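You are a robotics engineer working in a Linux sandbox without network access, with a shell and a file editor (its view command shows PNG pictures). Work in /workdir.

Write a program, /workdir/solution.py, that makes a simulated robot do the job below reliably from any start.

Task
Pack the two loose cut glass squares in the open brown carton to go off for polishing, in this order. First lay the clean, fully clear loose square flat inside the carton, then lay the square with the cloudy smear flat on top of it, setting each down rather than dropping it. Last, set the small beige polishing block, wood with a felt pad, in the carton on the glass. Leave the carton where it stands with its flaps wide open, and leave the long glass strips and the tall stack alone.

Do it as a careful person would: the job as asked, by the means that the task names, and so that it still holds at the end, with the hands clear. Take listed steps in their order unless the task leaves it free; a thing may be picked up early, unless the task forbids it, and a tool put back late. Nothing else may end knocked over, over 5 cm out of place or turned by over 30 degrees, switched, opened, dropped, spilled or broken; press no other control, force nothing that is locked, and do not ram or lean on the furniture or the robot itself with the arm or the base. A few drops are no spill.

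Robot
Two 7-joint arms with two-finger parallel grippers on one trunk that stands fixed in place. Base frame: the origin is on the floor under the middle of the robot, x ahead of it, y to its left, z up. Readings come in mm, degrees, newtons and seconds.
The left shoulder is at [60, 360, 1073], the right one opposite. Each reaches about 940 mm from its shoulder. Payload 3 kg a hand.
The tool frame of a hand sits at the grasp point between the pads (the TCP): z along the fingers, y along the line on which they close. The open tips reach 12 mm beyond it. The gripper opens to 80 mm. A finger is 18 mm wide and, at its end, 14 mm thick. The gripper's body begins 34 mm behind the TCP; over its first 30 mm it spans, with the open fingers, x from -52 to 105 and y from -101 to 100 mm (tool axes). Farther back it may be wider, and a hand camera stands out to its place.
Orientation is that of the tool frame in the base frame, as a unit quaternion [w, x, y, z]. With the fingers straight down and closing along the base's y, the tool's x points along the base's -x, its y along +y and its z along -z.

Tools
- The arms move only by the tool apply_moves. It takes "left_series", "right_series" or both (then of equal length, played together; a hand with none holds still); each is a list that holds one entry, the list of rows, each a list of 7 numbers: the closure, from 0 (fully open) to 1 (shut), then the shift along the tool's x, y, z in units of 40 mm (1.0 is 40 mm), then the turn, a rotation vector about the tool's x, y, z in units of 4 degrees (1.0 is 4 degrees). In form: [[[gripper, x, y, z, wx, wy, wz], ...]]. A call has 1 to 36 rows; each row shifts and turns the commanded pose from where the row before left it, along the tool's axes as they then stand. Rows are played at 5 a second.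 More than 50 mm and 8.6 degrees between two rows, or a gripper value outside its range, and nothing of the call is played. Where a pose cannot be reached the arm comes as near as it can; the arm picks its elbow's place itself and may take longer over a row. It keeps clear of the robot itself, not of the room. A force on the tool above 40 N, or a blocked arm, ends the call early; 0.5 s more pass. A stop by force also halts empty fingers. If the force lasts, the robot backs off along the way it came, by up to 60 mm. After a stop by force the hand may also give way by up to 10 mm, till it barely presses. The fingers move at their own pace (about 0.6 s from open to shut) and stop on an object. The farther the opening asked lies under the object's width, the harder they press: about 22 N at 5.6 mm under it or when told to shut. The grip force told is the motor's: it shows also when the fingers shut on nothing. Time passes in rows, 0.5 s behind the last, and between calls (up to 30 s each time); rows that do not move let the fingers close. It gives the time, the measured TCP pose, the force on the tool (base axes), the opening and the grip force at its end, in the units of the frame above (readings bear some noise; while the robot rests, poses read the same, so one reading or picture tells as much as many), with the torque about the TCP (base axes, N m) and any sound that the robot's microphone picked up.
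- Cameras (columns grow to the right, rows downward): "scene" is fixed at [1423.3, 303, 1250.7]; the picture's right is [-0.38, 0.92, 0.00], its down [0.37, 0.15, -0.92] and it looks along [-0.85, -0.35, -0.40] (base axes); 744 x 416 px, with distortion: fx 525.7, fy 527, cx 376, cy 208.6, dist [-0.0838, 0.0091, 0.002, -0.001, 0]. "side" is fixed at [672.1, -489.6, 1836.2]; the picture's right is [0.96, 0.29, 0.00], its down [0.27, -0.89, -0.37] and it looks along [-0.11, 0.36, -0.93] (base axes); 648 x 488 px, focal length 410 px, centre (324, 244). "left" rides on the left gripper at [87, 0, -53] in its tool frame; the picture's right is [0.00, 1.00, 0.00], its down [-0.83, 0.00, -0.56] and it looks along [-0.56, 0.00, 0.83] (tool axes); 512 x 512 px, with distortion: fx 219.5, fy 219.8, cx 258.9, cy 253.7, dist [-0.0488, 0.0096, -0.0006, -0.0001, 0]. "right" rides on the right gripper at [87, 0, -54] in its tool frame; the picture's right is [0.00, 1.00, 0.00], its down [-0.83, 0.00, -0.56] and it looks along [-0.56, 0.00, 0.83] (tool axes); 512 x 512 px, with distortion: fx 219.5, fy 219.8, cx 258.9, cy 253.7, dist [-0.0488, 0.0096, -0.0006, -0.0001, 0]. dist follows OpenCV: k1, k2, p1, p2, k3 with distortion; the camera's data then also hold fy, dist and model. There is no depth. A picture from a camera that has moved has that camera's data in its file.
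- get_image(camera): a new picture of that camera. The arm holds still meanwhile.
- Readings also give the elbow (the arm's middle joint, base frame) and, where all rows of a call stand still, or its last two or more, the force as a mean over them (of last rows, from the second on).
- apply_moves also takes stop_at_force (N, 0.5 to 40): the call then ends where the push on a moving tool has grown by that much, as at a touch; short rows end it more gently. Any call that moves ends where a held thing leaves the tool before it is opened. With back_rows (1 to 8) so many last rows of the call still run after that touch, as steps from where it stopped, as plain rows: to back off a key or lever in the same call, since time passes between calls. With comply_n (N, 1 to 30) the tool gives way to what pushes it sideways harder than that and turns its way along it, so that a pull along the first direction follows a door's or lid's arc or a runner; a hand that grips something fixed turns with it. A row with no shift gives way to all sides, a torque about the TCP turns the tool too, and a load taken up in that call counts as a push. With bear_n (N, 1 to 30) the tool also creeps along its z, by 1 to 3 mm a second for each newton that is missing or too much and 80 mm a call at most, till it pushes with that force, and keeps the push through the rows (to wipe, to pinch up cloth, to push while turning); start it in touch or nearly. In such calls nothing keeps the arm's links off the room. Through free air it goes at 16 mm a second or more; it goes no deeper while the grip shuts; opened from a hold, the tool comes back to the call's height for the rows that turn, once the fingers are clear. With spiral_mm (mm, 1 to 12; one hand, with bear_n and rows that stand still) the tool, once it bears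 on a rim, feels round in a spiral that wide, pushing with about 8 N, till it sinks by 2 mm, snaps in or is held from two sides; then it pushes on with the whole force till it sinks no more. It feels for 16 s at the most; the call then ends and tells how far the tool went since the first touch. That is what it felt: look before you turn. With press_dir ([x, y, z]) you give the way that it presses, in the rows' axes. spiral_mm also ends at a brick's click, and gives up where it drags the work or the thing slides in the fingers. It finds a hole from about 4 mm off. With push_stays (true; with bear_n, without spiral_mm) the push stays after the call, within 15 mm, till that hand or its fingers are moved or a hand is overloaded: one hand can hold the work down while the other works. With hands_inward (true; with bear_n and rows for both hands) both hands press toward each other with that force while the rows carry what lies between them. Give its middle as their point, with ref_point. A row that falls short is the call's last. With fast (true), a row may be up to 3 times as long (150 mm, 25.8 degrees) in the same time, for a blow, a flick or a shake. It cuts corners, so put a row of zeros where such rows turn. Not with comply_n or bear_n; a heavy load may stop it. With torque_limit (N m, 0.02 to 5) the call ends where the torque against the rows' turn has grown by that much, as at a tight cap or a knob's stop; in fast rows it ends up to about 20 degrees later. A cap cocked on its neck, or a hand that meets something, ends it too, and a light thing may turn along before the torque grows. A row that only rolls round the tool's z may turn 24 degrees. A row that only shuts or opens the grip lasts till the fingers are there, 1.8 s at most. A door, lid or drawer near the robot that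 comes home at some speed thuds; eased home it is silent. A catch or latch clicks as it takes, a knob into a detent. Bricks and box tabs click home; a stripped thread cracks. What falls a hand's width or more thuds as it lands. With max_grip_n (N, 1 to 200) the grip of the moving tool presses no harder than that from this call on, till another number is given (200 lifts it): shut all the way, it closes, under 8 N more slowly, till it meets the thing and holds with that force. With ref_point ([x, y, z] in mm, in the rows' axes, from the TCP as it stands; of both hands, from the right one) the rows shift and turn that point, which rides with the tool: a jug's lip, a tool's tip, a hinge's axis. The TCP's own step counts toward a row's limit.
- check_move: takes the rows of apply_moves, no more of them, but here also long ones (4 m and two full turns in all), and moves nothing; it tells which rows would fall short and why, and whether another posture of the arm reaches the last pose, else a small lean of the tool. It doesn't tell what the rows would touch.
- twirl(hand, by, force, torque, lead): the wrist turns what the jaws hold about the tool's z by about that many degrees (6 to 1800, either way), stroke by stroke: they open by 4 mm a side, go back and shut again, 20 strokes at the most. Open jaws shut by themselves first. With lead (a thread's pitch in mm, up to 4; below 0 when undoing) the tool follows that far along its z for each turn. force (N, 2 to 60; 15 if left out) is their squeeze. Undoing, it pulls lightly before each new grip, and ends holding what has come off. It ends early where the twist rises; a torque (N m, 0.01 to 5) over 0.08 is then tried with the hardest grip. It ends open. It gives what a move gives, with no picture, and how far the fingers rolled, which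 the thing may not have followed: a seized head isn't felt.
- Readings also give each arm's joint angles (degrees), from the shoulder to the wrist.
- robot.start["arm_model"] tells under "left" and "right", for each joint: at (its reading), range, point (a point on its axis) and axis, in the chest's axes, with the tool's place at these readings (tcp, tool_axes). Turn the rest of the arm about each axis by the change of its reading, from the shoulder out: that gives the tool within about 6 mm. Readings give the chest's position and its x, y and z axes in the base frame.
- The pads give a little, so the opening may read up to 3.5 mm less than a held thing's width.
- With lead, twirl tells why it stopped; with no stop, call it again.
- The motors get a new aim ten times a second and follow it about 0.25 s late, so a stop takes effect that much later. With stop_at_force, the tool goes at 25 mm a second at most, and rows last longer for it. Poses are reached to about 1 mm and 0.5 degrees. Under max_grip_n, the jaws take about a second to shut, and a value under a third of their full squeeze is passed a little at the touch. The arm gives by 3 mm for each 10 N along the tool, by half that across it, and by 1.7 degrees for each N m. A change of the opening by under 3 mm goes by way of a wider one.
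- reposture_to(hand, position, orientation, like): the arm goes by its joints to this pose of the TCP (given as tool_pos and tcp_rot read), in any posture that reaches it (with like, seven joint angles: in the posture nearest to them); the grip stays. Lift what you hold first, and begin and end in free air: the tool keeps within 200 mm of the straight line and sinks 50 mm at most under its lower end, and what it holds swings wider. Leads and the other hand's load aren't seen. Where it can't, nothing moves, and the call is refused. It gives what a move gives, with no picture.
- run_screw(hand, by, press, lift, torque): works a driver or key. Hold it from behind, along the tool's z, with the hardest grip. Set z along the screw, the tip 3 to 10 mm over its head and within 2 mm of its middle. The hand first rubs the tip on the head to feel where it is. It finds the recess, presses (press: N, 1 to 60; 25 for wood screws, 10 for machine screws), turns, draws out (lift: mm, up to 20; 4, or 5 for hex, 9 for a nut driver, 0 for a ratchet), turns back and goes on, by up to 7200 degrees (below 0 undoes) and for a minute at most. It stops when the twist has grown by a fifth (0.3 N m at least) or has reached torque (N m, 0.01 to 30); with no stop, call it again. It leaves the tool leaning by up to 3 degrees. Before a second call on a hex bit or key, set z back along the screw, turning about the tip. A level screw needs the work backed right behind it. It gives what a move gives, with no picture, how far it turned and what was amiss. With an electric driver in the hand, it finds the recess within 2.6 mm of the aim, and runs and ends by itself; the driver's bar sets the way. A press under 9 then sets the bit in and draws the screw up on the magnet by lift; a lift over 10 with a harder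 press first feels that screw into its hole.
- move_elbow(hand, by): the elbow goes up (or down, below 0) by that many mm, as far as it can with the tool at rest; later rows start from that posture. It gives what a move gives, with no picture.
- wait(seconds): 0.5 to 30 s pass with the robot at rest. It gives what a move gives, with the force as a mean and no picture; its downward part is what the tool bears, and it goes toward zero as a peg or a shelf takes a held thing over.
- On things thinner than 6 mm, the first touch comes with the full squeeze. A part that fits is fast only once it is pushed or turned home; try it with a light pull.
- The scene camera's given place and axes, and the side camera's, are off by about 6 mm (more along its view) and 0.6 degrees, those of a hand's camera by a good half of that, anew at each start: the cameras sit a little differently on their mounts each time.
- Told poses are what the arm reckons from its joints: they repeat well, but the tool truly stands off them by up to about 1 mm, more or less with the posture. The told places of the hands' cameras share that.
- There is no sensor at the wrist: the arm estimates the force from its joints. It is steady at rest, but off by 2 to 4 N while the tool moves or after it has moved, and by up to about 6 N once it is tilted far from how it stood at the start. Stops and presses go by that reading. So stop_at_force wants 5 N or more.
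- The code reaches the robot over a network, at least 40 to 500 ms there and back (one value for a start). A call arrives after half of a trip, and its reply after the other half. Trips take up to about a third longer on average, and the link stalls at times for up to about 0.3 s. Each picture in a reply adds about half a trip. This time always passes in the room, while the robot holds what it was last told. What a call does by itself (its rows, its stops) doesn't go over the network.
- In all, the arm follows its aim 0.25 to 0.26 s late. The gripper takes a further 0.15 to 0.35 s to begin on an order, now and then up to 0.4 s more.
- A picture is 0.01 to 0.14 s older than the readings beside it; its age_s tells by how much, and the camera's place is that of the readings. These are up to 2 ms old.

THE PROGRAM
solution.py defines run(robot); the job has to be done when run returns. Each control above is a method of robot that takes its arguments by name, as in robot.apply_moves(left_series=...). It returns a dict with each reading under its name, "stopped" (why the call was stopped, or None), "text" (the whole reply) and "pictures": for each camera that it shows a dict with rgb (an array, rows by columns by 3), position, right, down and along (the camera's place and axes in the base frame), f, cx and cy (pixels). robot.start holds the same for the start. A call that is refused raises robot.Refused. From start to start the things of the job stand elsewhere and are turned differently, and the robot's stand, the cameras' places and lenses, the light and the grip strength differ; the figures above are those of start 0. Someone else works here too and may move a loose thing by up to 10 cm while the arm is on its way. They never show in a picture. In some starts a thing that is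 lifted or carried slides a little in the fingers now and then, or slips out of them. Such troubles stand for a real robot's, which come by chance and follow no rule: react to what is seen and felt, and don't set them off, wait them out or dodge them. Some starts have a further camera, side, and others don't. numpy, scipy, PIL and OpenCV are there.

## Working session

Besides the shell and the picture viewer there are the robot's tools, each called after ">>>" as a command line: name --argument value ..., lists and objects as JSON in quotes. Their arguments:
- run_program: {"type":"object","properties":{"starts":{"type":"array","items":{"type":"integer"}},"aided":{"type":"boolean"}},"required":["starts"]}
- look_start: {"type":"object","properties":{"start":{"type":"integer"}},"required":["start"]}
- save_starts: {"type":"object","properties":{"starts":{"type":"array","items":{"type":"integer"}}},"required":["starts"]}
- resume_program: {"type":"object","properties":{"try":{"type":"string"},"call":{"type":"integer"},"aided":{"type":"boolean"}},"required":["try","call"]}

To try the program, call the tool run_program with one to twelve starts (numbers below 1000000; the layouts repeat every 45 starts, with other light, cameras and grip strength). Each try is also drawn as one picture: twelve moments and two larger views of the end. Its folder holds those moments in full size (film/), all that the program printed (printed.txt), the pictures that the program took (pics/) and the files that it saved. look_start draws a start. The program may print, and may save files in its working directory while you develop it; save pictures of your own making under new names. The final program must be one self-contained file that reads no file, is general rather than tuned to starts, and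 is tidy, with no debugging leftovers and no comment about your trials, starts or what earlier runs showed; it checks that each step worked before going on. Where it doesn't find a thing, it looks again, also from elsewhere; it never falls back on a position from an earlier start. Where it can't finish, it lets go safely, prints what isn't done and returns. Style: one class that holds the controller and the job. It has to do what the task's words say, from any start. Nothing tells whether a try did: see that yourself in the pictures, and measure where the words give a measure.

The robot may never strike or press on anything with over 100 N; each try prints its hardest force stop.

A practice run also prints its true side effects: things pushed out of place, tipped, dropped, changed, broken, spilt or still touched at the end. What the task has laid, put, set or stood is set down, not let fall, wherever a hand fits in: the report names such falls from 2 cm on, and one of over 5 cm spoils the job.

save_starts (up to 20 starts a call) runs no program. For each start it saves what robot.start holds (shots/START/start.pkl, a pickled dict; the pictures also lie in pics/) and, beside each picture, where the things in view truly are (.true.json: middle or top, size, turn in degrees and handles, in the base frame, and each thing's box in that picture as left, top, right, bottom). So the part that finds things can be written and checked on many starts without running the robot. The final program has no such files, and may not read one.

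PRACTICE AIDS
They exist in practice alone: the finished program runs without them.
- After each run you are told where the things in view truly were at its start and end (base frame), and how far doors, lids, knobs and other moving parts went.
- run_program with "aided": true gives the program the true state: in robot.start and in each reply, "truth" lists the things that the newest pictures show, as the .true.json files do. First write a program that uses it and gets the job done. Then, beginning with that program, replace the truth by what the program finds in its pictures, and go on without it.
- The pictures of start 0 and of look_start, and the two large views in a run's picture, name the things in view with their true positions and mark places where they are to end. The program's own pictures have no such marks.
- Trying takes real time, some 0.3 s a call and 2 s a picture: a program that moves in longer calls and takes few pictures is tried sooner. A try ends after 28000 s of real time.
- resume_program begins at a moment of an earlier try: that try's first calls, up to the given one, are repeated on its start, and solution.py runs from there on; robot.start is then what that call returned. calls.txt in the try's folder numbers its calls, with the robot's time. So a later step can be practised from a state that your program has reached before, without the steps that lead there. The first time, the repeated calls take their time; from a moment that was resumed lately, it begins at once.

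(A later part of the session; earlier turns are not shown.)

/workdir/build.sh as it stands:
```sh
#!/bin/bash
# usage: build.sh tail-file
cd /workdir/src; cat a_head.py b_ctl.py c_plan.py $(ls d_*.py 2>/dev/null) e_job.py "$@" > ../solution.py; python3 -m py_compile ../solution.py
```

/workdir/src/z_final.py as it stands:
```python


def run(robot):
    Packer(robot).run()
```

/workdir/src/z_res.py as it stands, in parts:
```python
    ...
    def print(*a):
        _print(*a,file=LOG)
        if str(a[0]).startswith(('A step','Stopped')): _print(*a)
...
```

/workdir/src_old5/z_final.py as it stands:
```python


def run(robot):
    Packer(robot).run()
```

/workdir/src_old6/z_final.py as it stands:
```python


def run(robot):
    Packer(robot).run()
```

>>> run_program --starts '[166,167,168,169,170,171,172,173,174,175,176,177]'

```text
start 166: the program ran to its end; ended at 351 s after 128 calls; force stops 0; side effects: none; picture: runs/063_start166/film.png
truly, at the start (base frame, mm): single glass square middle [598.0, -144.0, 802.0], turned -32.0 degrees; small carton top [583.0, 396.0, 804.0], turned -2.0 degrees; smeared glass square middle [551.0, -442.0, 802.0], turned 163.0 degrees; felt polishing block middle [844.0, 576.0, 815.0], turned -13.0 degrees; first square of the single glass strip middle [503.0, 53.0, 802.0], turned -91.0 degrees; carton front flap middle [580.0, 300.0, 886.0], turned to 150.0 degrees (shut 0.0, open 150.0); second square of the single glass strip middle [611.0, 51.0, 802.0], turned -91.0 degrees; carton back flap middle [586.0, 492.0, 886.0], turned to 150.0 degrees (shut 0.0, open 150.0); small carton middle [583.0, 396.0, 835.0], turned -2.0 degrees; third square of the single glass strip middle [720.0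, 49.0, 802.0], turned -91.0 degrees; first square of the left glass strip middle [756.0, -288.0, 802.0], turned -90.0 degrees; fourth square of the single glass strip middle [829.0, 48.0, 802.0], turned -91.0 degrees
truly, at the end (base frame, mm): single glass square middle [600.0, 395.0, 806.0], turned -2.0 degrees; small carton top [585.0, 396.0, 804.0], turned -2.0 degrees; smeared glass square middle [600.0, 395.0, 811.0], turned 178.0 degrees; felt polishing block middle [591.0, 385.0, 829.0], turned -92.0 degrees; carton front flap middle [582.0, 299.0, 886.0], turned to 150.0 degrees (shut 0.0, open 150.0); first square of the single glass strip middle [503.0, 53.0, 802.0], turned -91.0 degrees; small carton middle [585.0, 396.0, 835.0], turned -2.0 degrees; second square of the single glass strip middle [611.0, 51.0, 802.0], turned -91.0 degrees; carton back flap middle [587.0, 492.0, 886.0], turned to 150.0 degrees (shut 0.0, open 150.0); first square of the right glass strip middle [757.0, -508.0, 802.0], turned -90.0 degrees; third square of the single glass strip middle [720.0, 49.0, 802.0], turned -91.0 degrees; first square of the middle glass strip middle [756.0, -398.0, 802.0], turned -90.0 degrees; first square of the short glass strip middle [774.0, -651.0, 802.0], turned -91.0 degrees
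truly, parts that move: carton front flap turns from 0 (shut) to 150 (open) degrees: 150 at the start, 150 to 150 on the way, 150 at the end; carton back flap turns from 0 (shut) to 150 (open) degrees: 150 at the start, 150 to 150 on the way, 150 at the end

start 167: the program ran to its end; ended at 391 s after 144 calls; force stops 0; side effects: none; picture: runs/063_start167/film.png
truly, at the start (base frame, mm): single glass square middle [669.0, -166.0, 802.0], turned 136.0 degrees; small carton top [724.0, 372.0, 804.0], turned 86.0 degrees; smeared glass square middle [582.0, -383.0, 802.0], turned 76.0 degrees; felt polishing block middle [875.0, 388.0, 815.0], turned -127.0 degrees; carton back flap middle [628.0, 378.0, 886.0], turned to 150.0 degrees (shut 0.0, open 150.0); small carton middle [724.0, 372.0, 835.0], turned 86.0 degrees; carton front flap middle [820.0, 366.0, 886.0], turned to 150.0 degrees (shut 0.0, open 150.0); first square of the single glass strip middle [502.0, 3.0, 802.0], turned -91.0 degrees; second square of the single glass strip middle [611.0, 1.0, 802.0], turned -91.0 degrees; third square of the single glass strip middle [720.0, -1.0, 802.0], turned -91.0 degrees
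truly, at the end (base frame, mm): single glass square middle [725.0, 389.0, 806.0], turned -93.0 degrees; small carton top [724.0, 374.0, 804.0], turned 87.0 degrees; smeared glass square middle [726.0, 389.0, 811.0], turned 177.0 degrees; felt polishing block middle [731.0, 381.0, 829.0], turned -4.0 degrees; carton back flap middle [628.0, 379.0, 886.0], turned to 150.0 degrees (shut 0.0, open 150.0); first square of the single glass strip middle [502.0, 3.0, 802.0], turned -91.0 degrees; second square of the single glass strip middle [611.0, 1.0, 802.0], turned -91.0 degrees; small carton middle [724.0, 374.0, 835.0], turned 87.0 degrees; first square of the right glass strip middle [757.0, -558.0, 802.0], turned -90.0 degrees; first square of the middle glass strip middle [756.0, -448.0, 802.0], turned -90.0 degrees; carton front flap middle [820.0, 368.0, 886.0], turned to 150.0 degrees (shut 0.0, open 150.0); third square of the single glass strip middle [720.0, -1.0, 802.0], turned -91.0 degrees; first square of the left glass strip middle [756.0, -338.0, 802.0], turned -90.0 degrees; first square of the short glass strip middle [774.0, -701.0, 802.0], turned -91.0 degrees
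truly, parts that move: carton back flap turns from 0 (shut) to 150 (open) degrees: 150 at the start, 150 to 150 on the way, 150 at the end; carton front flap turns from 0 (shut) to 150 (open) degrees: 150 at the start, 150 to 150 on the way, 150 at the end

start 168: the program ran to its end; ended at 322 s after 128 calls; force stops 0; side effects: none; picture: runs/063_start168/film.png
truly, at the start (base frame, mm): single glass square middle [754.0, -185.0, 802.0], turned 121.0 degrees; small carton top [944.0, 169.0, 804.0], turned -80.0 degrees; smeared glass square middle [595.0, -409.0, 802.0], turned -116.0 degrees; felt polishing block middle [763.0, 182.0, 815.0], turned -78.0 degrees; carton front flap middle [849.0, 152.0, 886.0], turned to 150.0 degrees (shut 0.0, open 150.0); first square of the single glass strip middle [552.0, -47.0, 802.0], turned -91.0 degrees; second square of the single glass strip middle [661.0, -49.0, 802.0], turned -91.0 degrees; third square of the single glass strip middle [770.0, -51.0, 802.0], turned -91.0 degrees; small carton middle [944.0, 169.0, 835.0], turned -80.0 degrees
truly, at the end (base frame, mm): single glass square middle [947.0, 153.0, 806.0], turned 101.0 degrees; small carton top [944.0, 167.0, 804.0], turned -79.0 degrees; smeared glass square middle [949.0, 152.0, 811.0], turned -169.0 degrees; felt polishing block middle [937.0, 185.0, 829.0], turned -175.0 degrees; first square of the single glass strip middle [552.0, -47.0, 802.0], turned -91.0 degrees; carton front flap middle [849.0, 150.0, 886.0], turned to 150.0 degrees (shut 0.0, open 150.0); second square of the single glass strip middle [661.0, -49.0, 802.0], turned -91.0 degrees; first square of the middle glass strip middle [806.0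, -498.0, 802.0], turned -90.0 degrees; first square of the right glass strip middle [807.0, -608.0, 802.0], turned -90.0 degrees; first square of the left glass strip middle [806.0, -388.0, 802.0], turned -90.0 degrees
truly, parts that move: carton front flap turns from 0 (shut) to 150 (open) degrees: 150 at the start, 150 to 150 on the way, 150 at the end; carton back flap turns from 0 (shut) to 150 (open) degrees: 150 at the start, 150 to 150 on the way, 150 at the end

start 169: the program ran to its end; ended at 365 s after 129 calls; force stops 0; side effects: none; picture: runs/063_start169/film.png
truly, at the start (base frame, mm): single glass square middle [698.0, -204.0, 802.0], turned -162.0 degrees; small carton top [855.0, 216.0, 804.0], turned 15.0 degrees; smeared glass square middle [717.0, -367.0, 802.0], turned 161.0 degrees; felt polishing block middle [870.0, 493.0, 815.0], turned -82.0 degrees; carton back flap middle [831.0, 309.0, 886.0], turned to 150.0 degrees (shut 0.0, open 150.0); small carton middle [855.0, 216.0, 835.0], turned 15.0 degrees; first square of the single glass strip middle [602.0, 3.0, 802.0], turned -91.0 degrees; carton front flap middle [879.0, 123.0, 886.0], turned to 150.0 degrees (shut 0.0, open 150.0); second square of the single glass strip middle [711.0, 1.0, 802.0], turned -91.0 degrees; first square of the left glass strip middle [856.0, -338.0, 802.0], turned -90.0 degrees
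truly, at the end (base frame, mm): single glass square middle [872.0, 218.0, 806.0], turned -165.0 degrees; small carton top [857.0, 216.0, 804.0], turned 15.0 degrees; smeared glass square middle [872.0, 219.0, 811.0], turned -165.0 degrees; felt polishing block middle [851.0, 217.0, 829.0], turned 111.0 degrees; first square of the single glass strip middle [602.0, 3.0, 802.0], turned -91.0 degrees; carton back flap middle [832.0, 309.0, 886.0], turned to 150.0 degrees (shut 0.0, open 150.0); second square of the single glass strip middle [711.0, 1.0, 802.0], turned -91.0 degrees; carton front flap middle [881.0, 123.0, 886.0], turned to 150.0 degrees (shut 0.0, open 150.0); small carton middle [857.0, 216.0, 835.0], turned 15.0 degrees
truly, parts that move: carton back flap turns from 0 (shut) to 150 (open) degrees: 150 at the start, 150 to 150 on the way, 150 at the end; carton front flap turns from 0 (shut) to 150 (open) degrees: 150 at the start, 150 to 150 on the way, 150 at the end

start 170: the program ran to its end; ended at 294 s after 121 calls; force stops 0; side effects: none; picture: runs/063_start170/film.png
truly, at the start (base frame, mm): single glass square middle [559.0, -258.0, 802.0], turned -165.0 degrees; small carton top [908.0, 218.0, 804.0], turned 43.0 degrees; smeared glass square middle [640.0, -444.0, 802.0], turned -28.0 degrees; felt polishing block middle [716.0, 388.0, 815.0], turned 15.0 degrees; first square of the left glass strip middle [806.0, -338.0, 802.0], turned -90.0 degrees; second square of the single glass strip middle [661.0, 1.0, 802.0], turned -91.0 degrees; carton back flap middle [843.0, 289.0, 886.0], turned to 150.0 degrees (shut 0.0, open 150.0); first square of the middle glass strip middle [806.0, -448.0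, 802.0], turned -90.0 degrees; first square of the single glass strip middle [552.0, 3.0, 802.0], turned -91.0 degrees; third square of the single glass strip middle [770.0, -1.0, 802.0], turned -91.0 degrees; second square of the left glass strip middle [915.0, -338.0, 802.0], turned -90.0 degrees; fourth square of the single glass strip middle [879.0, -2.0, 802.0], turned -91.0 degrees; second square of the middle glass strip middle [915.0, -447.0, 802.0], turned -90.0 degrees; first square of the right glass strip middle [807.0, -558.0, 802.0], turned -90.0 degrees; small carton middle [908.0, 218.0, 835.0], turned 43.0 degrees
truly, at the end (base frame, mm): single glass square middle [920.0, 228.0, 806.0], turned -137.0 degrees; small carton top [908.0, 218.0, 804.0], turned 43.0 degrees; smeared glass square middle [918.0, 229.0, 811.0], turned 42.0 degrees; felt polishing block middle [898.0, 212.0, 829.0], turned 157.0 degrees; first square of the single glass strip middle [552.0, 3.0, 802.0], turned -91.0 degrees; second square of the single glass strip middle [661.0, 1.0, 802.0], turned -91.0 degrees; carton back flap middle [843.0, 289.0, 886.0], turned to 150.0 degrees (shut 0.0, open 150.0); first square of the right glass strip middle [807.0, -558.0, 802.0], turned -90.0 degrees; first square of the middle glass strip middle [806.0, -448.0, 802.0], turned -90.0 degrees; third square of the single glass strip middle [770.0, -1.0, 802.0], turned -91.0 degrees
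truly, parts that move: carton back flap turns from 0 (shut) to 150 (open) degrees: 150 at the start, 150 to 150 on the way, 150 at the end; carton front flap turns from 0 (shut) to 150 (open) degrees: 150 at the start, 150 to 150 on the way, 150 at the end

start 171: the program ran to its end; ended at 385 s after 133 calls; force stops 0; side effects: none; picture: runs/063_start171/film.png
truly, at the start (base frame, mm): single glass square middle [571.0, -110.0, 802.0], turned 78.0 degrees; small carton top [878.0, 441.0, 804.0], turned -97.0 degrees; smeared glass square middle [623.0, -307.0, 802.0], turned -177.0 degrees; felt polishing block middle [704.0, 493.0, 815.0], turned -28.0 degrees; first square of the single glass strip middle [502.0, 53.0, 802.0], turned -91.0 degrees; second square of the single glass strip middle [611.0, 51.0, 802.0], turned -91.0 degrees; carton front flap middle [782.0, 453.0, 886.0], turned to 150.0 degrees (shut 0.0, open 150.0)
truly, at the end (base frame, mm): single glass square middle [880.0, 457.0, 806.0], turned 172.0 degrees; small carton top [878.0, 442.0, 804.0], turned -97.0 degrees; smeared glass square middle [879.0, 458.0, 811.0], turned -97.0 degrees; felt polishing block middle [868.0, 444.0, 829.0], turned 172.0 degrees; first square of the single glass strip middle [502.0, 53.0, 802.0], turned -91.0 degrees; second square of the single glass strip middle [611.0, 51.0, 802.0], turned -91.0 degrees; first square of the right glass strip middle [757.0, -508.0, 802.0], turned -90.0 degrees; third square of the single glass strip middle [720.0, 49.0, 802.0], turned -91.0 degrees; first square of the middle glass strip middle [756.0, -398.0, 802.0], turned -90.0 degrees; first square of the short glass strip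 middle [774.0, -651.0, 802.0], turned -91.0 degrees; carton front flap middle [782.0, 455.0, 886.0], turned to 150.0 degrees (shut 0.0, open 150.0)
truly, parts that move: carton front flap turns from 0 (shut) to 150 (open) degrees: 150 at the start, 150 to 150 on the way, 150 at the end; carton back flap turns from 0 (shut) to 150 (open) degrees: 150 at the start, 150 to 150 on the way, 150 at the end

start 172: the program ran to its end; ended at 370 s after 145 calls; force stops 0; side effects: none; picture: runs/063_start172/film.png
truly, at the start (base frame, mm): single glass square middle [645.0, -154.0, 802.0], turned 143.0 degrees; small carton top [747.0, 308.0, 804.0], turned 82.0 degrees; smeared glass square middle [611.0, -573.0, 802.0], turned 52.0 degrees; felt polishing block middle [771.0, 540.0, 815.0], turned 158.0 degrees; carton back flap middle [652.0, 322.0, 886.0], turned to 150.0 degrees (shut 0.0, open 150.0); small carton middle [747.0, 308.0, 835.0], turned 82.0 degrees; first square of the single glass strip middle [552.0, 3.0, 802.0], turned -91.0 degrees; carton front flap middle [842.0, 294.0, 886.0], turned to 150.0 degrees (shut 0.0, open 150.0); second square of the single glass strip middle [661.0, 1.0, 802.0], turned -91.0 degrees; third square of the single glass strip middle [770.0, -1.0, 802.0], turned -91.0 degrees; first square of the left glass strip middle [806.0, -338.0, 802.0], turned -90.0 degrees
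truly, at the end (base frame, mm): single glass square middle [750.0, 325.0, 806.0], turned -98.0 degrees; small carton top [747.0, 309.0, 804.0], turned 82.0 degrees; smeared glass square middle [748.0, 325.0, 811.0], turned 172.0 degrees; felt polishing block middle [748.0, 316.0, 829.0], turned -162.0 degrees; carton back flap middle [652.0, 323.0, 886.0], turned to 150.0 degrees (shut 0.0, open 150.0); first square of the single glass strip middle [552.0, 3.0, 802.0], turned -91.0 degrees; small carton middle [747.0, 309.0, 835.0], turned 82.0 degrees; second square of the single glass strip middle [661.0, 1.0, 802.0], turned -91.0 degrees; carton front flap middle [843.0, 295.0, 886.0], turned to 150.0 degrees (shut 0.0, open 150.0); first square of the right glass strip middle [807.0, -558.0, 802.0], turned -90.0 degrees; first square of the middle glass strip middle [806.0, -448.0, 802.0], turned -90.0 degrees; third square of the single glass strip middle [770.0, -1.0, 802.0], turned -91.0 degrees
truly, parts that move: carton back flap turns from 0 (shut) to 150 (open) degrees: 150 at the start, 150 to 150 on the way, 150 at the end; carton front flap turns from 0 (shut) to 150 (open) degrees: 150 at the start, 150 to 150 on the way, 150 at the end
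A step failed: the left arm was stopped in row 12 (left hand): the held thing left the tool; the commanded pose is now the measured one.

start 173: the program ran to its end; ended at 425 s after 169 calls; force stops 0; side effects: none; picture: runs/063_start173/film.png
truly, at the start (base frame, mm): single glass square middle [691.0, -90.0, 802.0], turned -12.0 degrees; small carton top [973.0, 361.0, 804.0], turned 32.0 degrees; smeared glass square middle [600.0, -270.0, 802.0], turned 2.0 degrees; felt polishing block middle [837.0, 557.0, 815.0], turned 36.0 degrees; first square of the left glass strip middle [806.0, -288.0, 802.0], turned -90.0 degrees; second square of the single glass strip middle [661.0, 51.0, 802.0], turned -91.0 degrees; first square of the single glass strip middle [553.0, 53.0, 802.0], turned -91.0 degrees; third square of the single glass strip middle [770.0, 49.0, 802.0], turned -91.0 degrees; first square of the middle glass strip middle [806.0, -398.0, 802.0], turned -90.0 degrees; second square of the left glass strip middle [915.0, -288.0, 802.0], turned -90.0 degrees; carton back flap middle [922.0, 443.0, 886.0], turned to 150.0 degrees (shut 0.0, open 150.0); fourth square of the single glass strip middle [879.0, 48.0, 802.0], turned -91.0 degrees
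truly, at the end (base frame, mm): single glass square middle [986.0, 369.0, 806.0], turned 32.0 degrees; small carton top [973.0, 361.0, 804.0], turned 32.0 degrees; smeared glass square middle [985.0, 368.0, 811.0], turned 31.0 degrees; felt polishing block middle [979.0, 369.0, 829.0], turned -1.0 degrees; first square of the single glass strip middle [553.0, 53.0, 802.0], turned -91.0 degrees; second square of the single glass strip middle [661.0, 51.0, 802.0], turned -91.0 degrees; first square of the right glass strip middle [807.0, -508.0, 802.0], turned -90.0 degrees; third square of the single glass strip middle [770.0, 49.0, 802.0], turned -91.0 degrees; first square of the middle glass strip middle [806.0, -398.0, 802.0], turned -90.0 degrees
truly, parts that move: carton back flap turns from 0 (shut) to 150 (open) degrees: 150 at the start, 150 to 150 on the way, 150 at the end; carton front flap turns from 0 (shut) to 150 (open) degrees: 150 at the start, 150 to 150 on the way, 150 at the end
A step failed: the left hand fell short of [931. 377. 864.].
A step failed: the left hand fell short of [ 889.  365. 1018.].
A step failed: the clear square could not be found.

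start 174: the program ran to its end; ended at 378 s after 153 calls; force stops 0; side effects: none; picture: runs/063_start174/film.png
truly, at the start (base frame, mm): single glass square middle [633.0, -218.0, 802.0], turned 137.0 degrees; small carton top [925.0, 114.0, 804.0], turned 72.0 degrees; smeared glass square middle [619.0, -515.0, 802.0], turned 95.0 degrees; felt polishing block middle [614.0, 380.0, 815.0], turned 63.0 degrees; first square of the single glass strip middle [552.0, -47.0, 802.0], turned -91.0 degrees; carton back flap middle [833.0, 143.0, 886.0], turned to 150.0 degrees (shut 0.0, open 150.0); second square of the single glass strip middle [661.0, -49.0, 802.0], turned -91.0 degrees; third square of the single glass strip middle [770.0, -51.0, 802.0], turned -91.0 degrees
truly, at the end (base frame, mm): single glass square middle [931.0, 129.0, 806.0], turned 162.0 degrees; small carton top [925.0, 115.0, 804.0], turned 72.0 degrees; smeared glass square middle [929.0, 128.0, 811.0], turned 162.0 degrees; felt polishing block middle [912.0, 115.0, 829.0], turned 162.0 degrees; first square of the single glass strip middle [552.0, -47.0, 802.0], turned -91.0 degrees; carton back flap middle [834.0, 145.0, 886.0], turned to 150.0 degrees (shut 0.0, open 150.0); second square of the single glass strip middle [661.0, -49.0, 802.0], turned -91.0 degrees; first square of the middle glass strip middle [806.0, -498.0, 802.0], turned -90.0 degrees; first square of the right glass strip middle [807.0, -608.0, 802.0], turned -90.0 degrees; first square of the left glass strip middle [806.0, -388.0, 802.0], turned -90.0 degrees
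truly, parts that move: carton back flap turns from 0 (shut) to 150 (open) degrees: 150 at the start, 150 to 150 on the way, 150 at the end; carton front flap turns from 0 (shut) to 150 (open) degrees: 150 at the start, 150 to 150 on the way, 150 at the end
A step failed: the left arm was stopped in row 9 (left hand): the held thing left the tool; the commanded pose is now the measured one.

start 175: the program ran to its end; ended at 272 s after 120 calls; force stops 0; side effects: none; picture: runs/063_start175/film.png
truly, at the start (base frame, mm): single glass square middle [569.0, -211.0, 802.0], turned -127.0 degrees; small carton top [603.0, 160.0, 804.0], turned -96.0 degrees; smeared glass square middle [631.0, -465.0, 802.0], turned -175.0 degrees; felt polishing block middle [791.0, 314.0, 815.0], turned 25.0 degrees; carton front flap middle [507.0, 170.0, 886.0], turned to 150.0 degrees (shut 0.0, open 150.0); carton back flap middle [699.0, 150.0, 886.0], turned to 150.0 degrees (shut 0.0, open 150.0); small carton middle [603.0, 160.0, 835.0], turned -96.0 degrees; first square of the single glass strip middle [502.0, 3.0, 802.0], turned -91.0 degrees; second square of the single glass strip middle [611.0, 1.0, 802.0], turned -91.0 degrees; first square of the left glass strip middle [756.0, -338.0, 802.0], turned -90.0 degrees; third square of the single glass strip middle [720.0, -1.0, 802.0], turned -91.0 degrees; first square of the middle glass strip middle [756.0, -448.0, 802.0], turned -90.0 degrees; second square of the left glass strip middle [865.0, -338.0, 802.0], turned -90.0 degrees; fourth square of the single glass strip middle [829.0, -2.0, 802.0], turned -91.0 degrees; second square of the middle glass strip middle [865.0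, -447.0, 802.0], turned -90.0 degrees
truly, at the end (base frame, mm): single glass square middle [604.0, 178.0, 806.0], turned -5.0 degrees; small carton top [603.0, 163.0, 804.0], turned -95.0 degrees; smeared glass square middle [607.0, 178.0, 811.0], turned -95.0 degrees; felt polishing block middle [606.0, 171.0, 829.0], turned -4.0 degrees; carton front flap middle [507.0, 172.0, 886.0], turned to 150.0 degrees (shut 0.0, open 150.0); small carton middle [603.0, 163.0, 835.0], turned -95.0 degrees; carton back flap middle [699.0, 153.0, 886.0], turned to 150.0 degrees (shut 0.0, open 150.0); first square of the single glass strip middle [502.0, 3.0, 802.0], turned -91.0 degrees; second square of the single glass strip middle [611.0, 1.0, 802.0], turned -91.0 degrees; first square of the right glass strip middle [757.0, -558.0, 802.0], turned -90.0 degrees; first square of the middle glass strip middle [756.0, -448.0, 802.0], turned -90.0 degrees; third square of the single glass strip middle [720.0, -1.0, 802.0], turned -91.0 degrees; first square of the left glass strip middle [756.0, -338.0, 802.0], turned -90.0 degrees; first square of the short glass strip middle [774.0, -701.0, 802.0], turned -91.0 degrees
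truly, parts that move: carton front flap turns from 0 (shut) to 150 (open) degrees: 150 at the start, 150 to 150 on the way, 150 at the end; carton back flap turns from 0 (shut) to 150 (open) degrees: 150 at the start, 150 to 150 on the way, 150 at the end

start 176: the program ran to its end; ended at 304 s after 128 calls; force stops 0; side effects: none; picture: runs/063_start176/film.png
truly, at the start (base frame, mm): single glass square middle [725.0, -116.0, 802.0], turned -20.0 degrees; small carton top [611.0, 380.0, 804.0], turned 66.0 degrees; smeared glass square middle [606.0, -393.0, 802.0], turned -76.0 degrees; felt polishing block middle [825.0, 460.0, 815.0], turned 98.0 degrees; carton back flap middle [523.0, 420.0, 886.0], turned to 150.0 degrees (shut 0.0, open 150.0); carton front flap middle [699.0, 340.0, 886.0], turned to 150.0 degrees (shut 0.0, open 150.0); small carton middle [611.0, 380.0, 835.0], turned 66.0 degrees; first square of the single glass strip middle [553.0, 53.0, 802.0], turned -91.0 degrees; second square of the single glass strip middle [661.0, 51.0, 802.0], turned -91.0 degrees; first square of the left glass strip middle [806.0, -288.0, 802.0], turned -90.0 degrees
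truly, at the end (base frame, mm): single glass square middle [621.0, 395.0, 806.0], turned 66.0 degrees; small carton top [612.0, 382.0, 804.0], turned 66.0 degrees; smeared glass square middle [622.0, 394.0, 811.0], turned -24.0 degrees; felt polishing block middle [615.0, 388.0, 829.0], turned -179.0 degrees; carton back flap middle [525.0, 422.0, 886.0], turned to 150.0 degrees (shut 0.0, open 150.0); carton front flap middle [700.0, 342.0, 886.0], turned to 150.0 degrees (shut 0.0, open 150.0); first square of the single glass strip middle [553.0, 53.0, 802.0], turned -91.0 degrees; small carton middle [612.0, 382.0, 835.0], turned 66.0 degrees; second square of the single glass strip middle [661.0, 51.0, 802.0], turned -91.0 degrees; first square of the right glass strip middle [807.0, -508.0, 802.0], turned -90.0 degrees; third square of the single glass strip middle [770.0, 49.0, 802.0], turned -91.0 degrees; first square of the middle glass strip middle [806.0, -398.0, 802.0], turned -90.0 degrees
truly, parts that move: carton back flap turns from 0 (shut) to 150 (open) degrees: 150 at the start, 150 to 150 on the way, 150 at the end; carton front flap turns from 0 (shut) to 150 (open) degrees: 150 at the start, 150 to 150 on the way, 150 at the end

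start 177: the program ran to its end; ended at 310 s after 121 calls; force stops 0; side effects: none; picture: runs/063_start177/film.png
truly, at the start (base frame, mm): single glass square middle [653.0, -354.0, 802.0], turned -110.0 degrees; small carton top [873.0, 139.0, 804.0], turned -158.0 degrees; smeared glass square middle [553.0, -559.0, 802.0], turned 1.0 degrees; felt polishing block middle [658.0, 322.0, 815.0], turned 175.0 degrees; carton front flap middle [837.0, 228.0, 886.0], turned to 150.0 degrees (shut 0.0, open 150.0); small carton middle [873.0, 139.0, 835.0], turned -158.0 degrees; second square of the single glass strip middle [661.0, -49.0, 802.0], turned -91.0 degrees; carton back flap middle [909.0, 50.0, 886.0], turned to 150.0 degrees (shut 0.0, open 150.0); first square of the single glass strip middle [552.0, -47.0, 802.0], turned -91.0 degrees; third square of the single glass strip middle [770.0, -51.0, 802.0], turned -91.0 degrees; fourth square of the single glass strip middle [879.0, -52.0, 802.0], turned -91.0 degrees
truly, at the end (base frame, mm): single glass square middle [888.0, 144.0, 806.0], turned -68.0 degrees; small carton top [874.0, 139.0, 804.0], turned -158.0 degrees; smeared glass square middle [888.0, 145.0, 811.0], turned 22.0 degrees; felt polishing block middle [865.0, 137.0, 829.0], turned -45.0 degrees; first square of the single glass strip middle [552.0, -47.0, 802.0], turned -91.0 degrees; carton front flap middle [837.0, 228.0, 886.0], turned to 150.0 degrees (shut 0.0, open 150.0); second square of the single glass strip middle [661.0, -49.0, 802.0], turned -91.0 degrees; first square of the middle glass strip middle [806.0, -498.0, 802.0], turned -90.0 degrees; first square of the right glass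 strip middle [807.0, -608.0, 802.0], turned -90.0 degrees; first square of the left glass strip middle [806.0, -388.0, 802.0], turned -90.0 degrees
truly, parts that move: carton front flap turns from 0 (shut) to 150 (open) degrees: 150 at the start, 150 to 150 on the way, 150 at the end; carton back flap turns from 0 (shut) to 150 (open) degrees: 150 at the start, 150 to 150 on the way, 150 at the end
```

View /workdir/runs/063_start173/film.png

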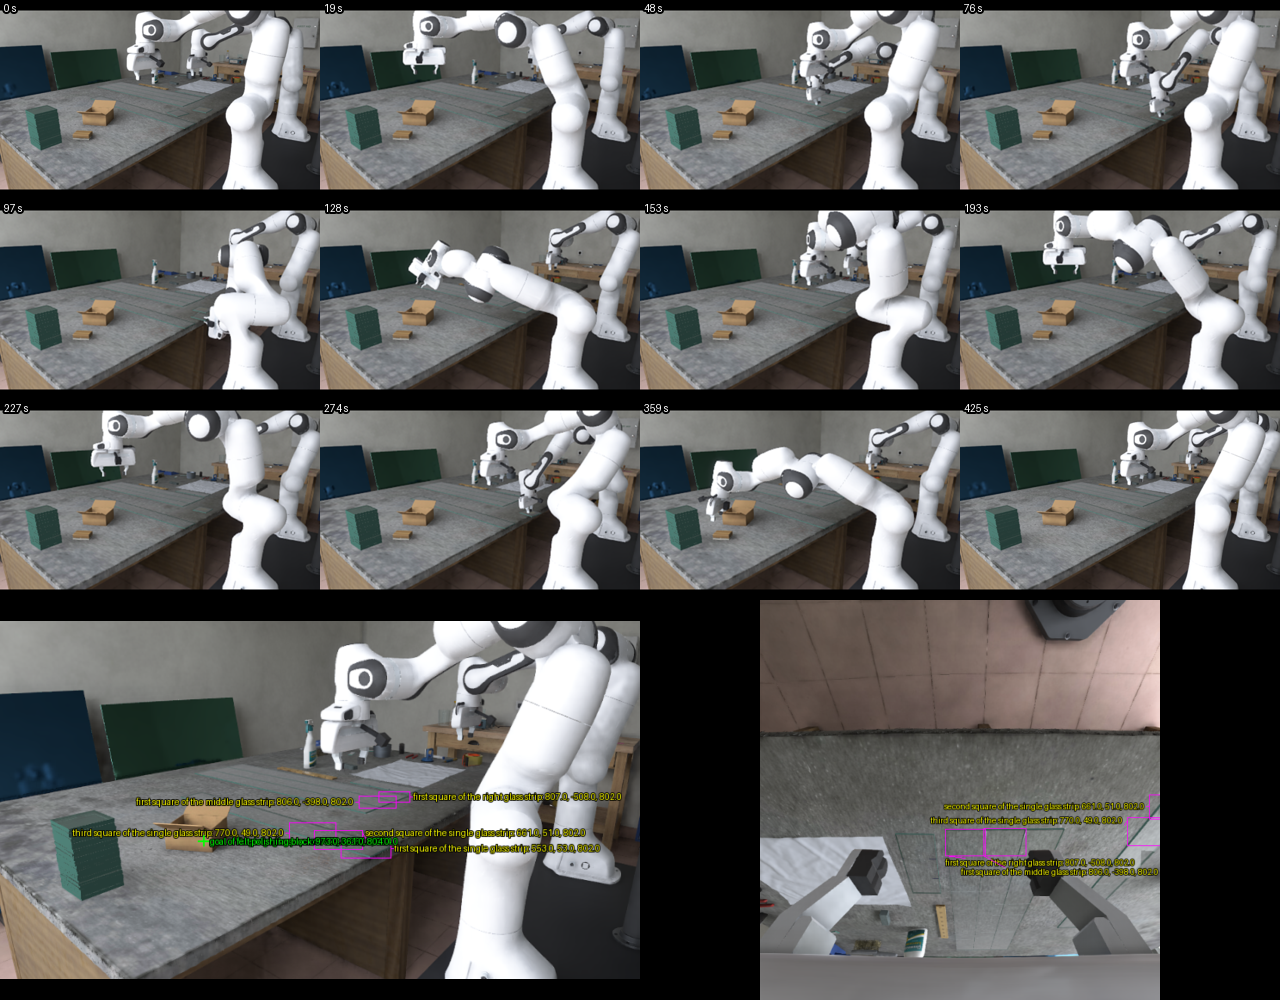

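```bash
cd /workdir && ls runs/063_start173 runs/063_start173/pics | head -80; cat runs/063_start173/printed.txt; sed -n 1,175p runs/063_start173/calls.txt | cut -c1-170
```

```text
runs/063_start173:
calls.txt
film
film.png
pics
printed.txt
solution.py

runs/063_start173/pics:
000_left.json
000_left.png
000_right.json
000_right.png
000_scene.json
000_scene.png
000_side.json
000_side.png
002_right.json
002_right.png
005_right.json
005_right.png
007_right.json
007_right.png
010_left.json
010_left.png
012_left.json
012_left.png
015_left.json
015_left.png
018_right.json
018_right.png
021_left.json
021_left.png
025_right.json
025_right.png
030_right.json
030_right.png
035_right.json
035_right.png
040_right.json
040_right.png
045_right.json
045_right.png
056_left.json
056_left.png
059_left.json
059_left.png
062_left.json
062_left.png
077_right.json
077_right.png
080_right.json
080_right.png
082_right.json
082_right.png
085_right.json
085_right.png
087_right.json
087_right.png
089_left.json
089_left.png
092_left.json
092_left.png
094_left.json
094_left.png
097_right.json
097_right.png
099_right.json
099_right.png
101_right.json
101_right.png
104_right.json
104_right.png
106_right.json
106_right.png
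108_right.json
108_right.png
111_right.json
111_right.png
113_left.json
A step failed: the left hand fell short of [931. 377. 864.].
A step failed: the left hand fell short of [ 889.  365. 1018.].
A step failed: the clear square could not be found.
1 2.5 s apply_moves
2 2.9 s get_image
3 5.7 s apply_moves
4 6.0 s get_image
5 8.8 s apply_moves
6 9.2 s get_image
7 11.9 s apply_moves
8 12.2 s get_image
9 15.0 s apply_moves
10 15.3 s get_image
11 18.6 s apply_moves
12 19.0 s get_image
13 27.9 s apply_moves
14 28.2 s get_image
15 33.4 s apply_moves
16 33.8 s get_image
17 41.7 s apply_moves
18 44.4 s apply_moves
19 44.7 s get_image
20 48.2 s apply_moves
21 49.6 s apply_moves
22 52.1 s apply_moves
23 52.5 s get_image
24 60.0 s apply_moves
25 61.8 s apply_moves
26 64.6 s apply_moves
27 64.9 s get_image
28 68.2 s apply_moves
29 69.6 s apply_moves
30 71.9 s apply_moves
31 72.3 s get_image
32 76.2 s apply_moves
33 78.0 s apply_moves
34 80.9 s apply_moves
35 81.2 s get_image
36 85.5 s apply_moves
37 89.6 s reposture_to
38 91.9 s apply_moves
39 94.7 s apply_moves
40 96.9 s apply_moves
41 98.4 s apply_moves
42 100.2 s apply_moves
43 100.5 s get_image
44 107.7 s apply_moves
45 108.0 s get_image
46 109.9 s apply_moves
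47 112.7 s apply_moves
48 113.1 s get_image
49 115.2 s apply_moves
50 117.8 s apply_moves
51 119.7 s apply_moves
52 121.7 s apply_moves
53 123.1 s apply_moves
54 125.3 s apply_moves
55 127.0 s apply_moves
56 128.2 s apply_moves
57 138.0 s apply_moves
58 141.7 s apply_moves
59 142.0 s get_image
60 145.3 s apply_moves
61 145.6 s get_image
62 150.0 s apply_moves
63 150.3 s get_image
64 153.0 s apply_moves
65 153.3 s get_image
66 156.0 s apply_moves
67 156.3 s get_image
68 159.5 s apply_moves
69 159.8 s get_image
70 162.6 s apply_moves
71 162.9 s get_image
72 165.8 s apply_moves
73 166.1 s get_image
74 171.9 s apply_moves
75 172.2 s get_image
76 175.6 s apply_moves
77 176.0 s get_image
78 179.4 s apply_moves
79 179.8 s get_image
80 182.6 s apply_moves
81 182.9 s get_image
82 187.0 s apply_moves
83 187.4 s get_image
84 190.2 s apply_moves
85 190.5 s get_image
86 193.3 s apply_moves
87 193.6 s get_image
88 198.2 s apply_moves
89 198.5 s get_image
90 201.2 s apply_moves
91 201.5 s get_image
92 204.3 s apply_moves
93 204.7 s get_image
94 211.1 s apply_moves
95 211.4 s get_image
96 215.1 s apply_moves
97 215.4 s get_image
98 218.7 s apply_moves
99 219.1 s get_image
100 222.9 s apply_moves
101 223.3 s get_image
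102 227.4 s apply_moves
103 232.4 s apply_moves
104 232.8 s get_image
105 240.0 s apply_moves
106 243.1 s apply_moves
107 243.4 s get_image
108 247.5 s apply_moves
109 248.9 s apply_moves
110 251.2 s apply_moves
111 251.6 s get_image
112 256.6 s apply_moves
113 258.2 s apply_moves
114 262.0 s apply_moves
115 262.3 s get_image
116 265.5 s apply_moves
117 266.9 s apply_moves
118 269.4 s apply_moves
119 269.7 s get_image
120 273.7 s apply_moves
121 275.4 s apply_moves
122 277.9 s apply_moves
123 278.2 s get_image
124 281.9 s apply_moves
125 286.3 s reposture_to
126 288.5 s apply_moves
127 291.4 s apply_moves
128 293.4 s apply_moves
129 294.9 s apply_moves
130 296.7 s apply_moves
131 297.0 s get_image
132 305.2 s apply_moves
133 305.4 s get_image
134 307.4 s apply_moves
135 310.2 s apply_moves
136 310.5 s get_image
137 312.5 s apply_moves
138 315.2 s apply_moves
139 317.5 s apply_moves
140 319.9 s apply_moves
141 322.1 s apply_moves
142 323.3 s apply_moves
143 325.5 s apply_moves
144 327.1 s apply_moves
145 332.0 s apply_moves
146 332.4 s get_image
147 337.1 s apply_moves
148 337.4 s get_image
149 359.4 s apply_moves
150 361.0 s apply_moves
151 361.4 s get_image
152 363.0 s apply_moves
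153 367.4 s apply_moves
154 367.7 s get_image
155 389.4 s apply_moves
156 391.1 s apply_moves
157 391.4 s get_image
158 393.7 s apply_moves
159 395.7 s apply_moves
160 401.6 s apply_moves
161 405.7 s apply_moves
162 407.8 s apply_moves
163 409.6 s apply_moves
164 412.3 s apply_moves
165 413.9 s apply_moves
166 416.8 s apply_moves
167 417.1 s get_image
168 423.0 s apply_moves
169 424.6 s apply_moves
```

```bash
cd /workdir && cat src/z_aided.py; ls runs | grep -E "start(38|83|128|173)$"; for d in $(ls runs | grep -E "start(38|83|128)$" | tail -5); do echo == $d; cat runs/$d/printed.txt | cut -c1-200 | head -5; done; cat runs/063_start173/pics/062_left.json | head -c 900
```

```text
import sys, pickle, time, traceback
if __name__!='solution':
    LOG=open('log.txt','w',buffering=1); _print=print
    def print(*a):
        _print(*a,file=LOG)
        if str(a[0]).startswith(('A step','Stopped')): _print(*a)
np.set_printoptions(precision=1, suppress=True, linewidth=220)
NAMES={'block':'felt polishing block','clear square':'single glass square','smeared square':'smeared glass square','carton':'small carton_top'}
def caller(skip=('follow','move','shift','swing','look','call','look_at','attempt')):
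    return [f.name for f in traceback.extract_stack()[:-1] if f.name not in skip and not f.name.startswith('<')][-1]
class Dev(Packer):
    def __init__(s,robot):
        s.truth={}; s.note(robot.start); super().__init__(robot); s.cur='clear square'; s.n=0; s.calls=0
    def note(s,r):
        for x in r.get('truth',[]): s.truth[x['name']+('_top' if 'top' in x else '')]=x
    def call(s,control,**a):
        r=super().call(control,**a); s.note(r); s.calls+=1
        if r.get('stopped') and ('stop_at_force' not in a or 'left the' in r['stopped']): print('   STOP',caller(),r['stopped'][:90])
        for l in r['text'].split('\n'):
            if 'sound' in l or 'heard' in l or 'out of reach' in l: print('   ',caller(),l)
        return r
    def follow(s,hand,way,**k):
        way=list(way); g=[w[0] for w in way if w[0] is not None]
        try: touched=super().follow(hand,way,**k)
        finally:
            c=caller()
            if g and not s.readings['stopped'] and c!='slide' and norm(g[-1]-s.pose(hand)[0])>3: print('   SHORT',c,hand,g[-1],s.pose(hand)[0],s.readings[hand+'_joint angles'])
        if hand=='left' and c in ('pack_square','stand_square','lower_square','pack_block','carry_square','pick_block','set_block','put_back','withdraw'): s.mark(c[:5]+(' T' if touched else ''))
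        if c=='slide' and (touched or k.get('spin')==2): print('   touch' if touched else '   drag','z %.1f'%s.pose(hand)[0][2],s.readings[hand+'_contact_force'])
        return touched
    def spot(s,n):
        t=s.truth.get(NAMES[n]); return np.full(3,np.nan) if t is None else np.array([*t.get('centre',t.get('top'))[:2],t['yaw']])
    def err(s,n,spot):
        d=spot-s.spot(n); d[2]=wrap(d[2],90); return d
    def look(s,hand):
        v=super().look(hand); s.n+=1
        d={k:x for k,x in v.items() if k not in('whole','band','green','grey','teal','yellow','brown','rgb')}
        d['png']=cv2.imencode('.png',v['rgb'])[1]
        d['state']={k:getattr(s,k) for k in ('mount','balance','top','edge','carton','block','stack','squares','fixtures','packed','end','cur','astray','tips','free_spot')}; d['truth']=s.truth; d['plan']=getattr(s,'plan',None); d['call']=s.calls
        pickle.dump(d,open('%02d_%s.pkl'%(s.n,caller()),'wb')); return v
    def bspot(s): return np.r_[s.block[0][:2],heading(s.block[1][:,0])]
    def survey(s):
        super().survey()
        print('survey top %.1f edge %.0f'%(s.top,s.edge),'carton',s.err('carton',s.carton),'block',s.err('block',s.bspot()),[s.err(n,p) for n,p in s.squares.items()],len(s.fixtures))
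    def plan_laying(s,yaws,rolls,grip=None):
        c,p=super().plan_laying(yaws,rolls,grip); s.plan=dict(p); print('plan %.1f'%c,np.array(list(p.values()))); return c,p
    def plan_setting(s,pickable):
        c,p=super().plan_setting(pickable); print('setting %.1f'%c,pickable,p); return c,p
    def plan_block_slide(s,grip):
        r=super().plan_block_slide(grip); print('block slide',r[0].ravel(),r[2]); return r
    def fit_fallen_block(s,views,guess):
        t0=time.time(); sc,c,A=super().fit_fallen_block(views,guess); t=s.truth.get(NAMES['block'])
        print('fallen %.3f'%sc,c,'tilt %.0f'%np.degrees(np.arccos(np.clip(A[2,2],-1,1))),t and (c-t['centre'],t['tilt'],t['foot_top_z']),'%.0fs'%(time.time()-t0),'#',s.n); return sc,c,A
    def find_square(s,n):
        p=s.squares.get(n); super().find_square(n); print('square',n,s.squares[n],'err',s.err(n,s.squares[n]),'expected',p,'#',s.n)
    def fit_spot(s,views,name,parts,guess,*a):
        spot,score=super().fit_spot(views,name,parts,guess,*a)
        if name=='brown': n='carton' if len(parts)==3 else 'block'; print('   fit',n,caller(('fit_spot',)),'%.2f'%score,s.err(n,spot),'#',s.n)
        return spot,score
    def fit_square(s,*a,**k):
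        spot,sides=super().fit_square(*a,**k)
        if caller(('fit_square',)) in('is_there',): print('   there',(sides*100),s.err(s.cur,spot),'#',s.n)
        return spot,sides
    def shows_packed(s,v,n):
        r=super().shows_packed(v,n); print('PACKED',n,r,s.truth and [s.truth[NAMES[n]][k] for k in ('tilt','foot_top_z')]); return r
    def plan_touch(s,way):
        p,A=super().plan_touch(way); print('touch plan',way[0],way[-1],'yaw %.0f pitch %.0f'%(heading(A[-1][:,1])-90,np.degrees(np.arccos(-A[-1][2,2]))),'st %.0f'%s.stretch('right',p,A)[0].max()); return p,A
    def pack_square(s,n): s.cur=n; return super().pack_square(n)
    def pack_block(s,n): s.cur='block'; return super().pack_block(n)
    def true_grip(s,plan):
        g=s.truth[NAMES[s.cur]]; p,R=s.pose('left'); c=(np.array(g['centre'])-p)@R
        def yaw(l):
            A=R@square_grip(plan['roll'],l,0,0)[1].T
            return min(abs(wrap(heading(A[:,0])-g['yaw'],90)),abs(wrap(heading(A[:,1])-g['yaw'],90)))
        lean=min(plan['lean']+np.arange(-20,20,0.1),key=lambda l:yaw(l)+0.01*abs(l-plan['lean']))
        H=square_grip(plan['roll'],lean,0,0)[1]; q=-H@c
        bite=(q[0]+SIDE/2)/H[0,2]
        return np.array([lean,q[1]-bite*H[1,2],bite])
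    def measure_grip(s,view,plan):
        g=super().measure_grip(view,plan); o,A=square_grip(plan['roll'],*g); p,R=s.pose('left')
        print('grip',np.array(g),'centre err',(-o@A-(np.array(s.truth[NAMES[s.cur]]['centre'])-p)@R)[[0,2]] if s.truth else '','#',s.n); return g
    def mark(s,tag):
        if not s.truth: return print(tag,'t %.0f'%s.readings['t'],'op',s.readings['left_opening'])
        g=s.truth[NAMES[s.cur]]; p,R=s.pose('left')
        print(tag.ljust(7),'t %.0f'%s.readings['t'],'inhand',(np.array(g['centre'])-p)@R,'yaw',g['yaw'],'tilt',g['tilt'],g['foot_top_z'],'carton',-s.err('carton',s.carton),'op',s.readings['left_opening'],'st %.0f'%s.stretch('left',p,R)[0])
def run(robot):
    d=Dev(robot); d.run(); print('end t',d.readings['t'],'calls',d.calls)
034_start38
037_start38
038_start83
039_start83
040_start128
040_start83
041_start83
063_start173
== 038_start83
A step failed: the clear square lies badly in the fingers.
A step failed: the clear square lies badly in the fingers.
A step failed: the clear square lies badly in the fingers.
A step failed: the clear square lies badly in the fingers.
A step failed: the clear square lies badly in the fingers.
== 039_start83
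A step failed: the clear square lies badly in the fingers.
A step failed: the clear square lies badly in the fingers.
A step failed: the clear square lies badly in the fingers.
A step failed: the clear square lies badly in the fingers.
== 040_start128
== 040_start83
== 041_start83
{"position": [951.4, 293.3, 961.7], "right": [-0.6665, -0.412, -0.6214], "down": [-0.7177, 0.5803, 0.3851], "along": [0.202, 0.7026, -0.6823], "f": 219.5, "cx": 258.9, "cy": 253.7, "fy": 219.8, "dist": [-0.0488, 0.0096, -0.0006, -0.0001, 0], "model": "radial", "age_s": 0.073}
```

```bash
cd /workdir && cat > src/z_peek.py <<'EOF'

def run(robot):
    s=robot.start
    print(s['text'][:1500])
    print([(j['range']) for j in s['arm_model']['left']['joints']] if 'arm_model' in s and 'joints' in s['arm_model']['left'] else '')
EOF
./build.sh z_peek.py
```

```text
(no output)
```

>>> resume_program --try "063_start173" --call 52 --aided true

```text
start 173: the program ran to its end; ended at 122 s after 0 calls; force stops 0; side effects: square is still touched; picture: runs/064_start173/film.png
truly, at the start (base frame, mm): single glass square middle [691.0, -90.0, 802.0], turned -12.0 degrees; small carton top [973.0, 361.0, 804.0], turned 32.0 degrees; smeared glass square middle [600.0, -270.0, 802.0], turned 2.0 degrees; felt polishing block middle [837.0, 557.0, 815.0], turned 36.0 degrees; first square of the left glass strip middle [806.0, -288.0, 802.0], turned -90.0 degrees; second square of the single glass strip middle [661.0, 51.0, 802.0], turned -91.0 degrees; first square of the single glass strip middle [553.0, 53.0, 802.0], turned -91.0 degrees; third square of the single glass strip middle [770.0, 49.0, 802.0], turned -91.0 degrees; first square of the middle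 glass strip middle [806.0, -398.0, 802.0], turned -90.0 degrees; second square of the left glass strip middle [915.0, -288.0, 802.0], turned -90.0 degrees; carton back flap middle [922.0, 443.0, 886.0], turned to 150.0 degrees (shut 0.0, open 150.0); fourth square of the single glass strip middle [879.0, 48.0, 802.0], turned -91.0 degrees
truly, at the end (base frame, mm): single glass square middle [993.0, 375.0, 841.0], turned 28.0 degrees; small carton top [973.0, 361.0, 804.0], turned 32.0 degrees; smeared glass square middle [600.0, -270.0, 802.0], turned 2.0 degrees; felt polishing block middle [837.0, 557.0, 815.0], turned 36.0 degrees; carton back flap middle [923.0, 443.0, 886.0], turned to 150.0 degrees (shut 0.0, open 150.0); small carton middle [973.0, 361.0, 835.0], turned 32.0 degrees; carton front flap middle [1024.0, 279.0, 886.0], turned to 150.0 degrees (shut 0.0, open 150.0); stacked glass square middle [927.0, 714.0, 879.0], turned -87.0 degrees; stacked glass square middle [925.0, 714.0, 865.0], turned -87.0 degrees; stacked glass square middle [926.0, 714.0, 860.0], turned -88.0 degrees; stacked glass square middle [925.0, 714.0, 884.0], turned -87.0 degrees; stacked glass square middle [925.0, 715.0, 870.0], turned -87.0 degrees; stacked glass square middle [926.0, 715.0, 875.0], turned -87.0 degrees; stacked glass square middle [921.0, 715.0, 894.0], turned -89.0 degrees; stacked glass square middle [926.0, 714.0, 855.0], turned -88.0 degrees; stacked glass square middle [922.0, 715.0, 909.0], turned -90.0 degrees
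truly, parts that move: carton back flap turns from 0 (shut) to 150 (open) degrees: 150 at the start, 150 to 150 on the way, 150 at the end; carton front flap turns from 0 (shut) to 150 (open) degrees: 150 at the start, 150 to 150 on the way, 150 at the end
t: 121.7
left_tool_pos: [941.1, 384.5, 881.5]
left_tcp_rot: [-0.245, 0.825, -0.475, 0.183]
left_contact_force: [-0.9, -1.4, 0.3]
left_ft_torque: [0.05, 0.11, 0.33]
left_opening: 13.9
left_gripper_force: 0.7
left_joint angles: [-24.1, 79.3, 56.7, 48.5, -88.5, 48.9, -208.4]
left_elbow: [378.9, 426.9, 1087.0]
left hand out of reach, approached as far as the arm can: row 6 (row 6: joint 7 at its end (1 is at the shoulder); short by 3.0 mm and 1.0 degrees)
right_tool_pos: [499.5, -520.7, 1091.4]
right_tcp_rot: [-0.001, 0.002, 1.0, 0.003]
right_contact_force: [-0.3, -0.3, -0.9]
right_ft_torque: [0.11, -0.02, -0.06]
right_opening: 79.9
right_gripper_force: 0.1
right_joint angles: [0.7, -15.3, -19.6, 131.4, -5.4, 63.4, -15.6]
right_elbow: [51.9, -387.9, 1397.8]
left joints allow a turn about the tool's z of: [0.0, -320.0]
chest position: [0.2, 0.1, 1073.1]
chest axes: [[1.0, 0.0, 0.0], [0.0, 1.0, 0.0], [0.0, 0.0, 1.0]]
```

```bash
cd /workdir && ./build.sh z_final.py && cmp solution.py sol_v063.py
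```

```text
(no output)
```

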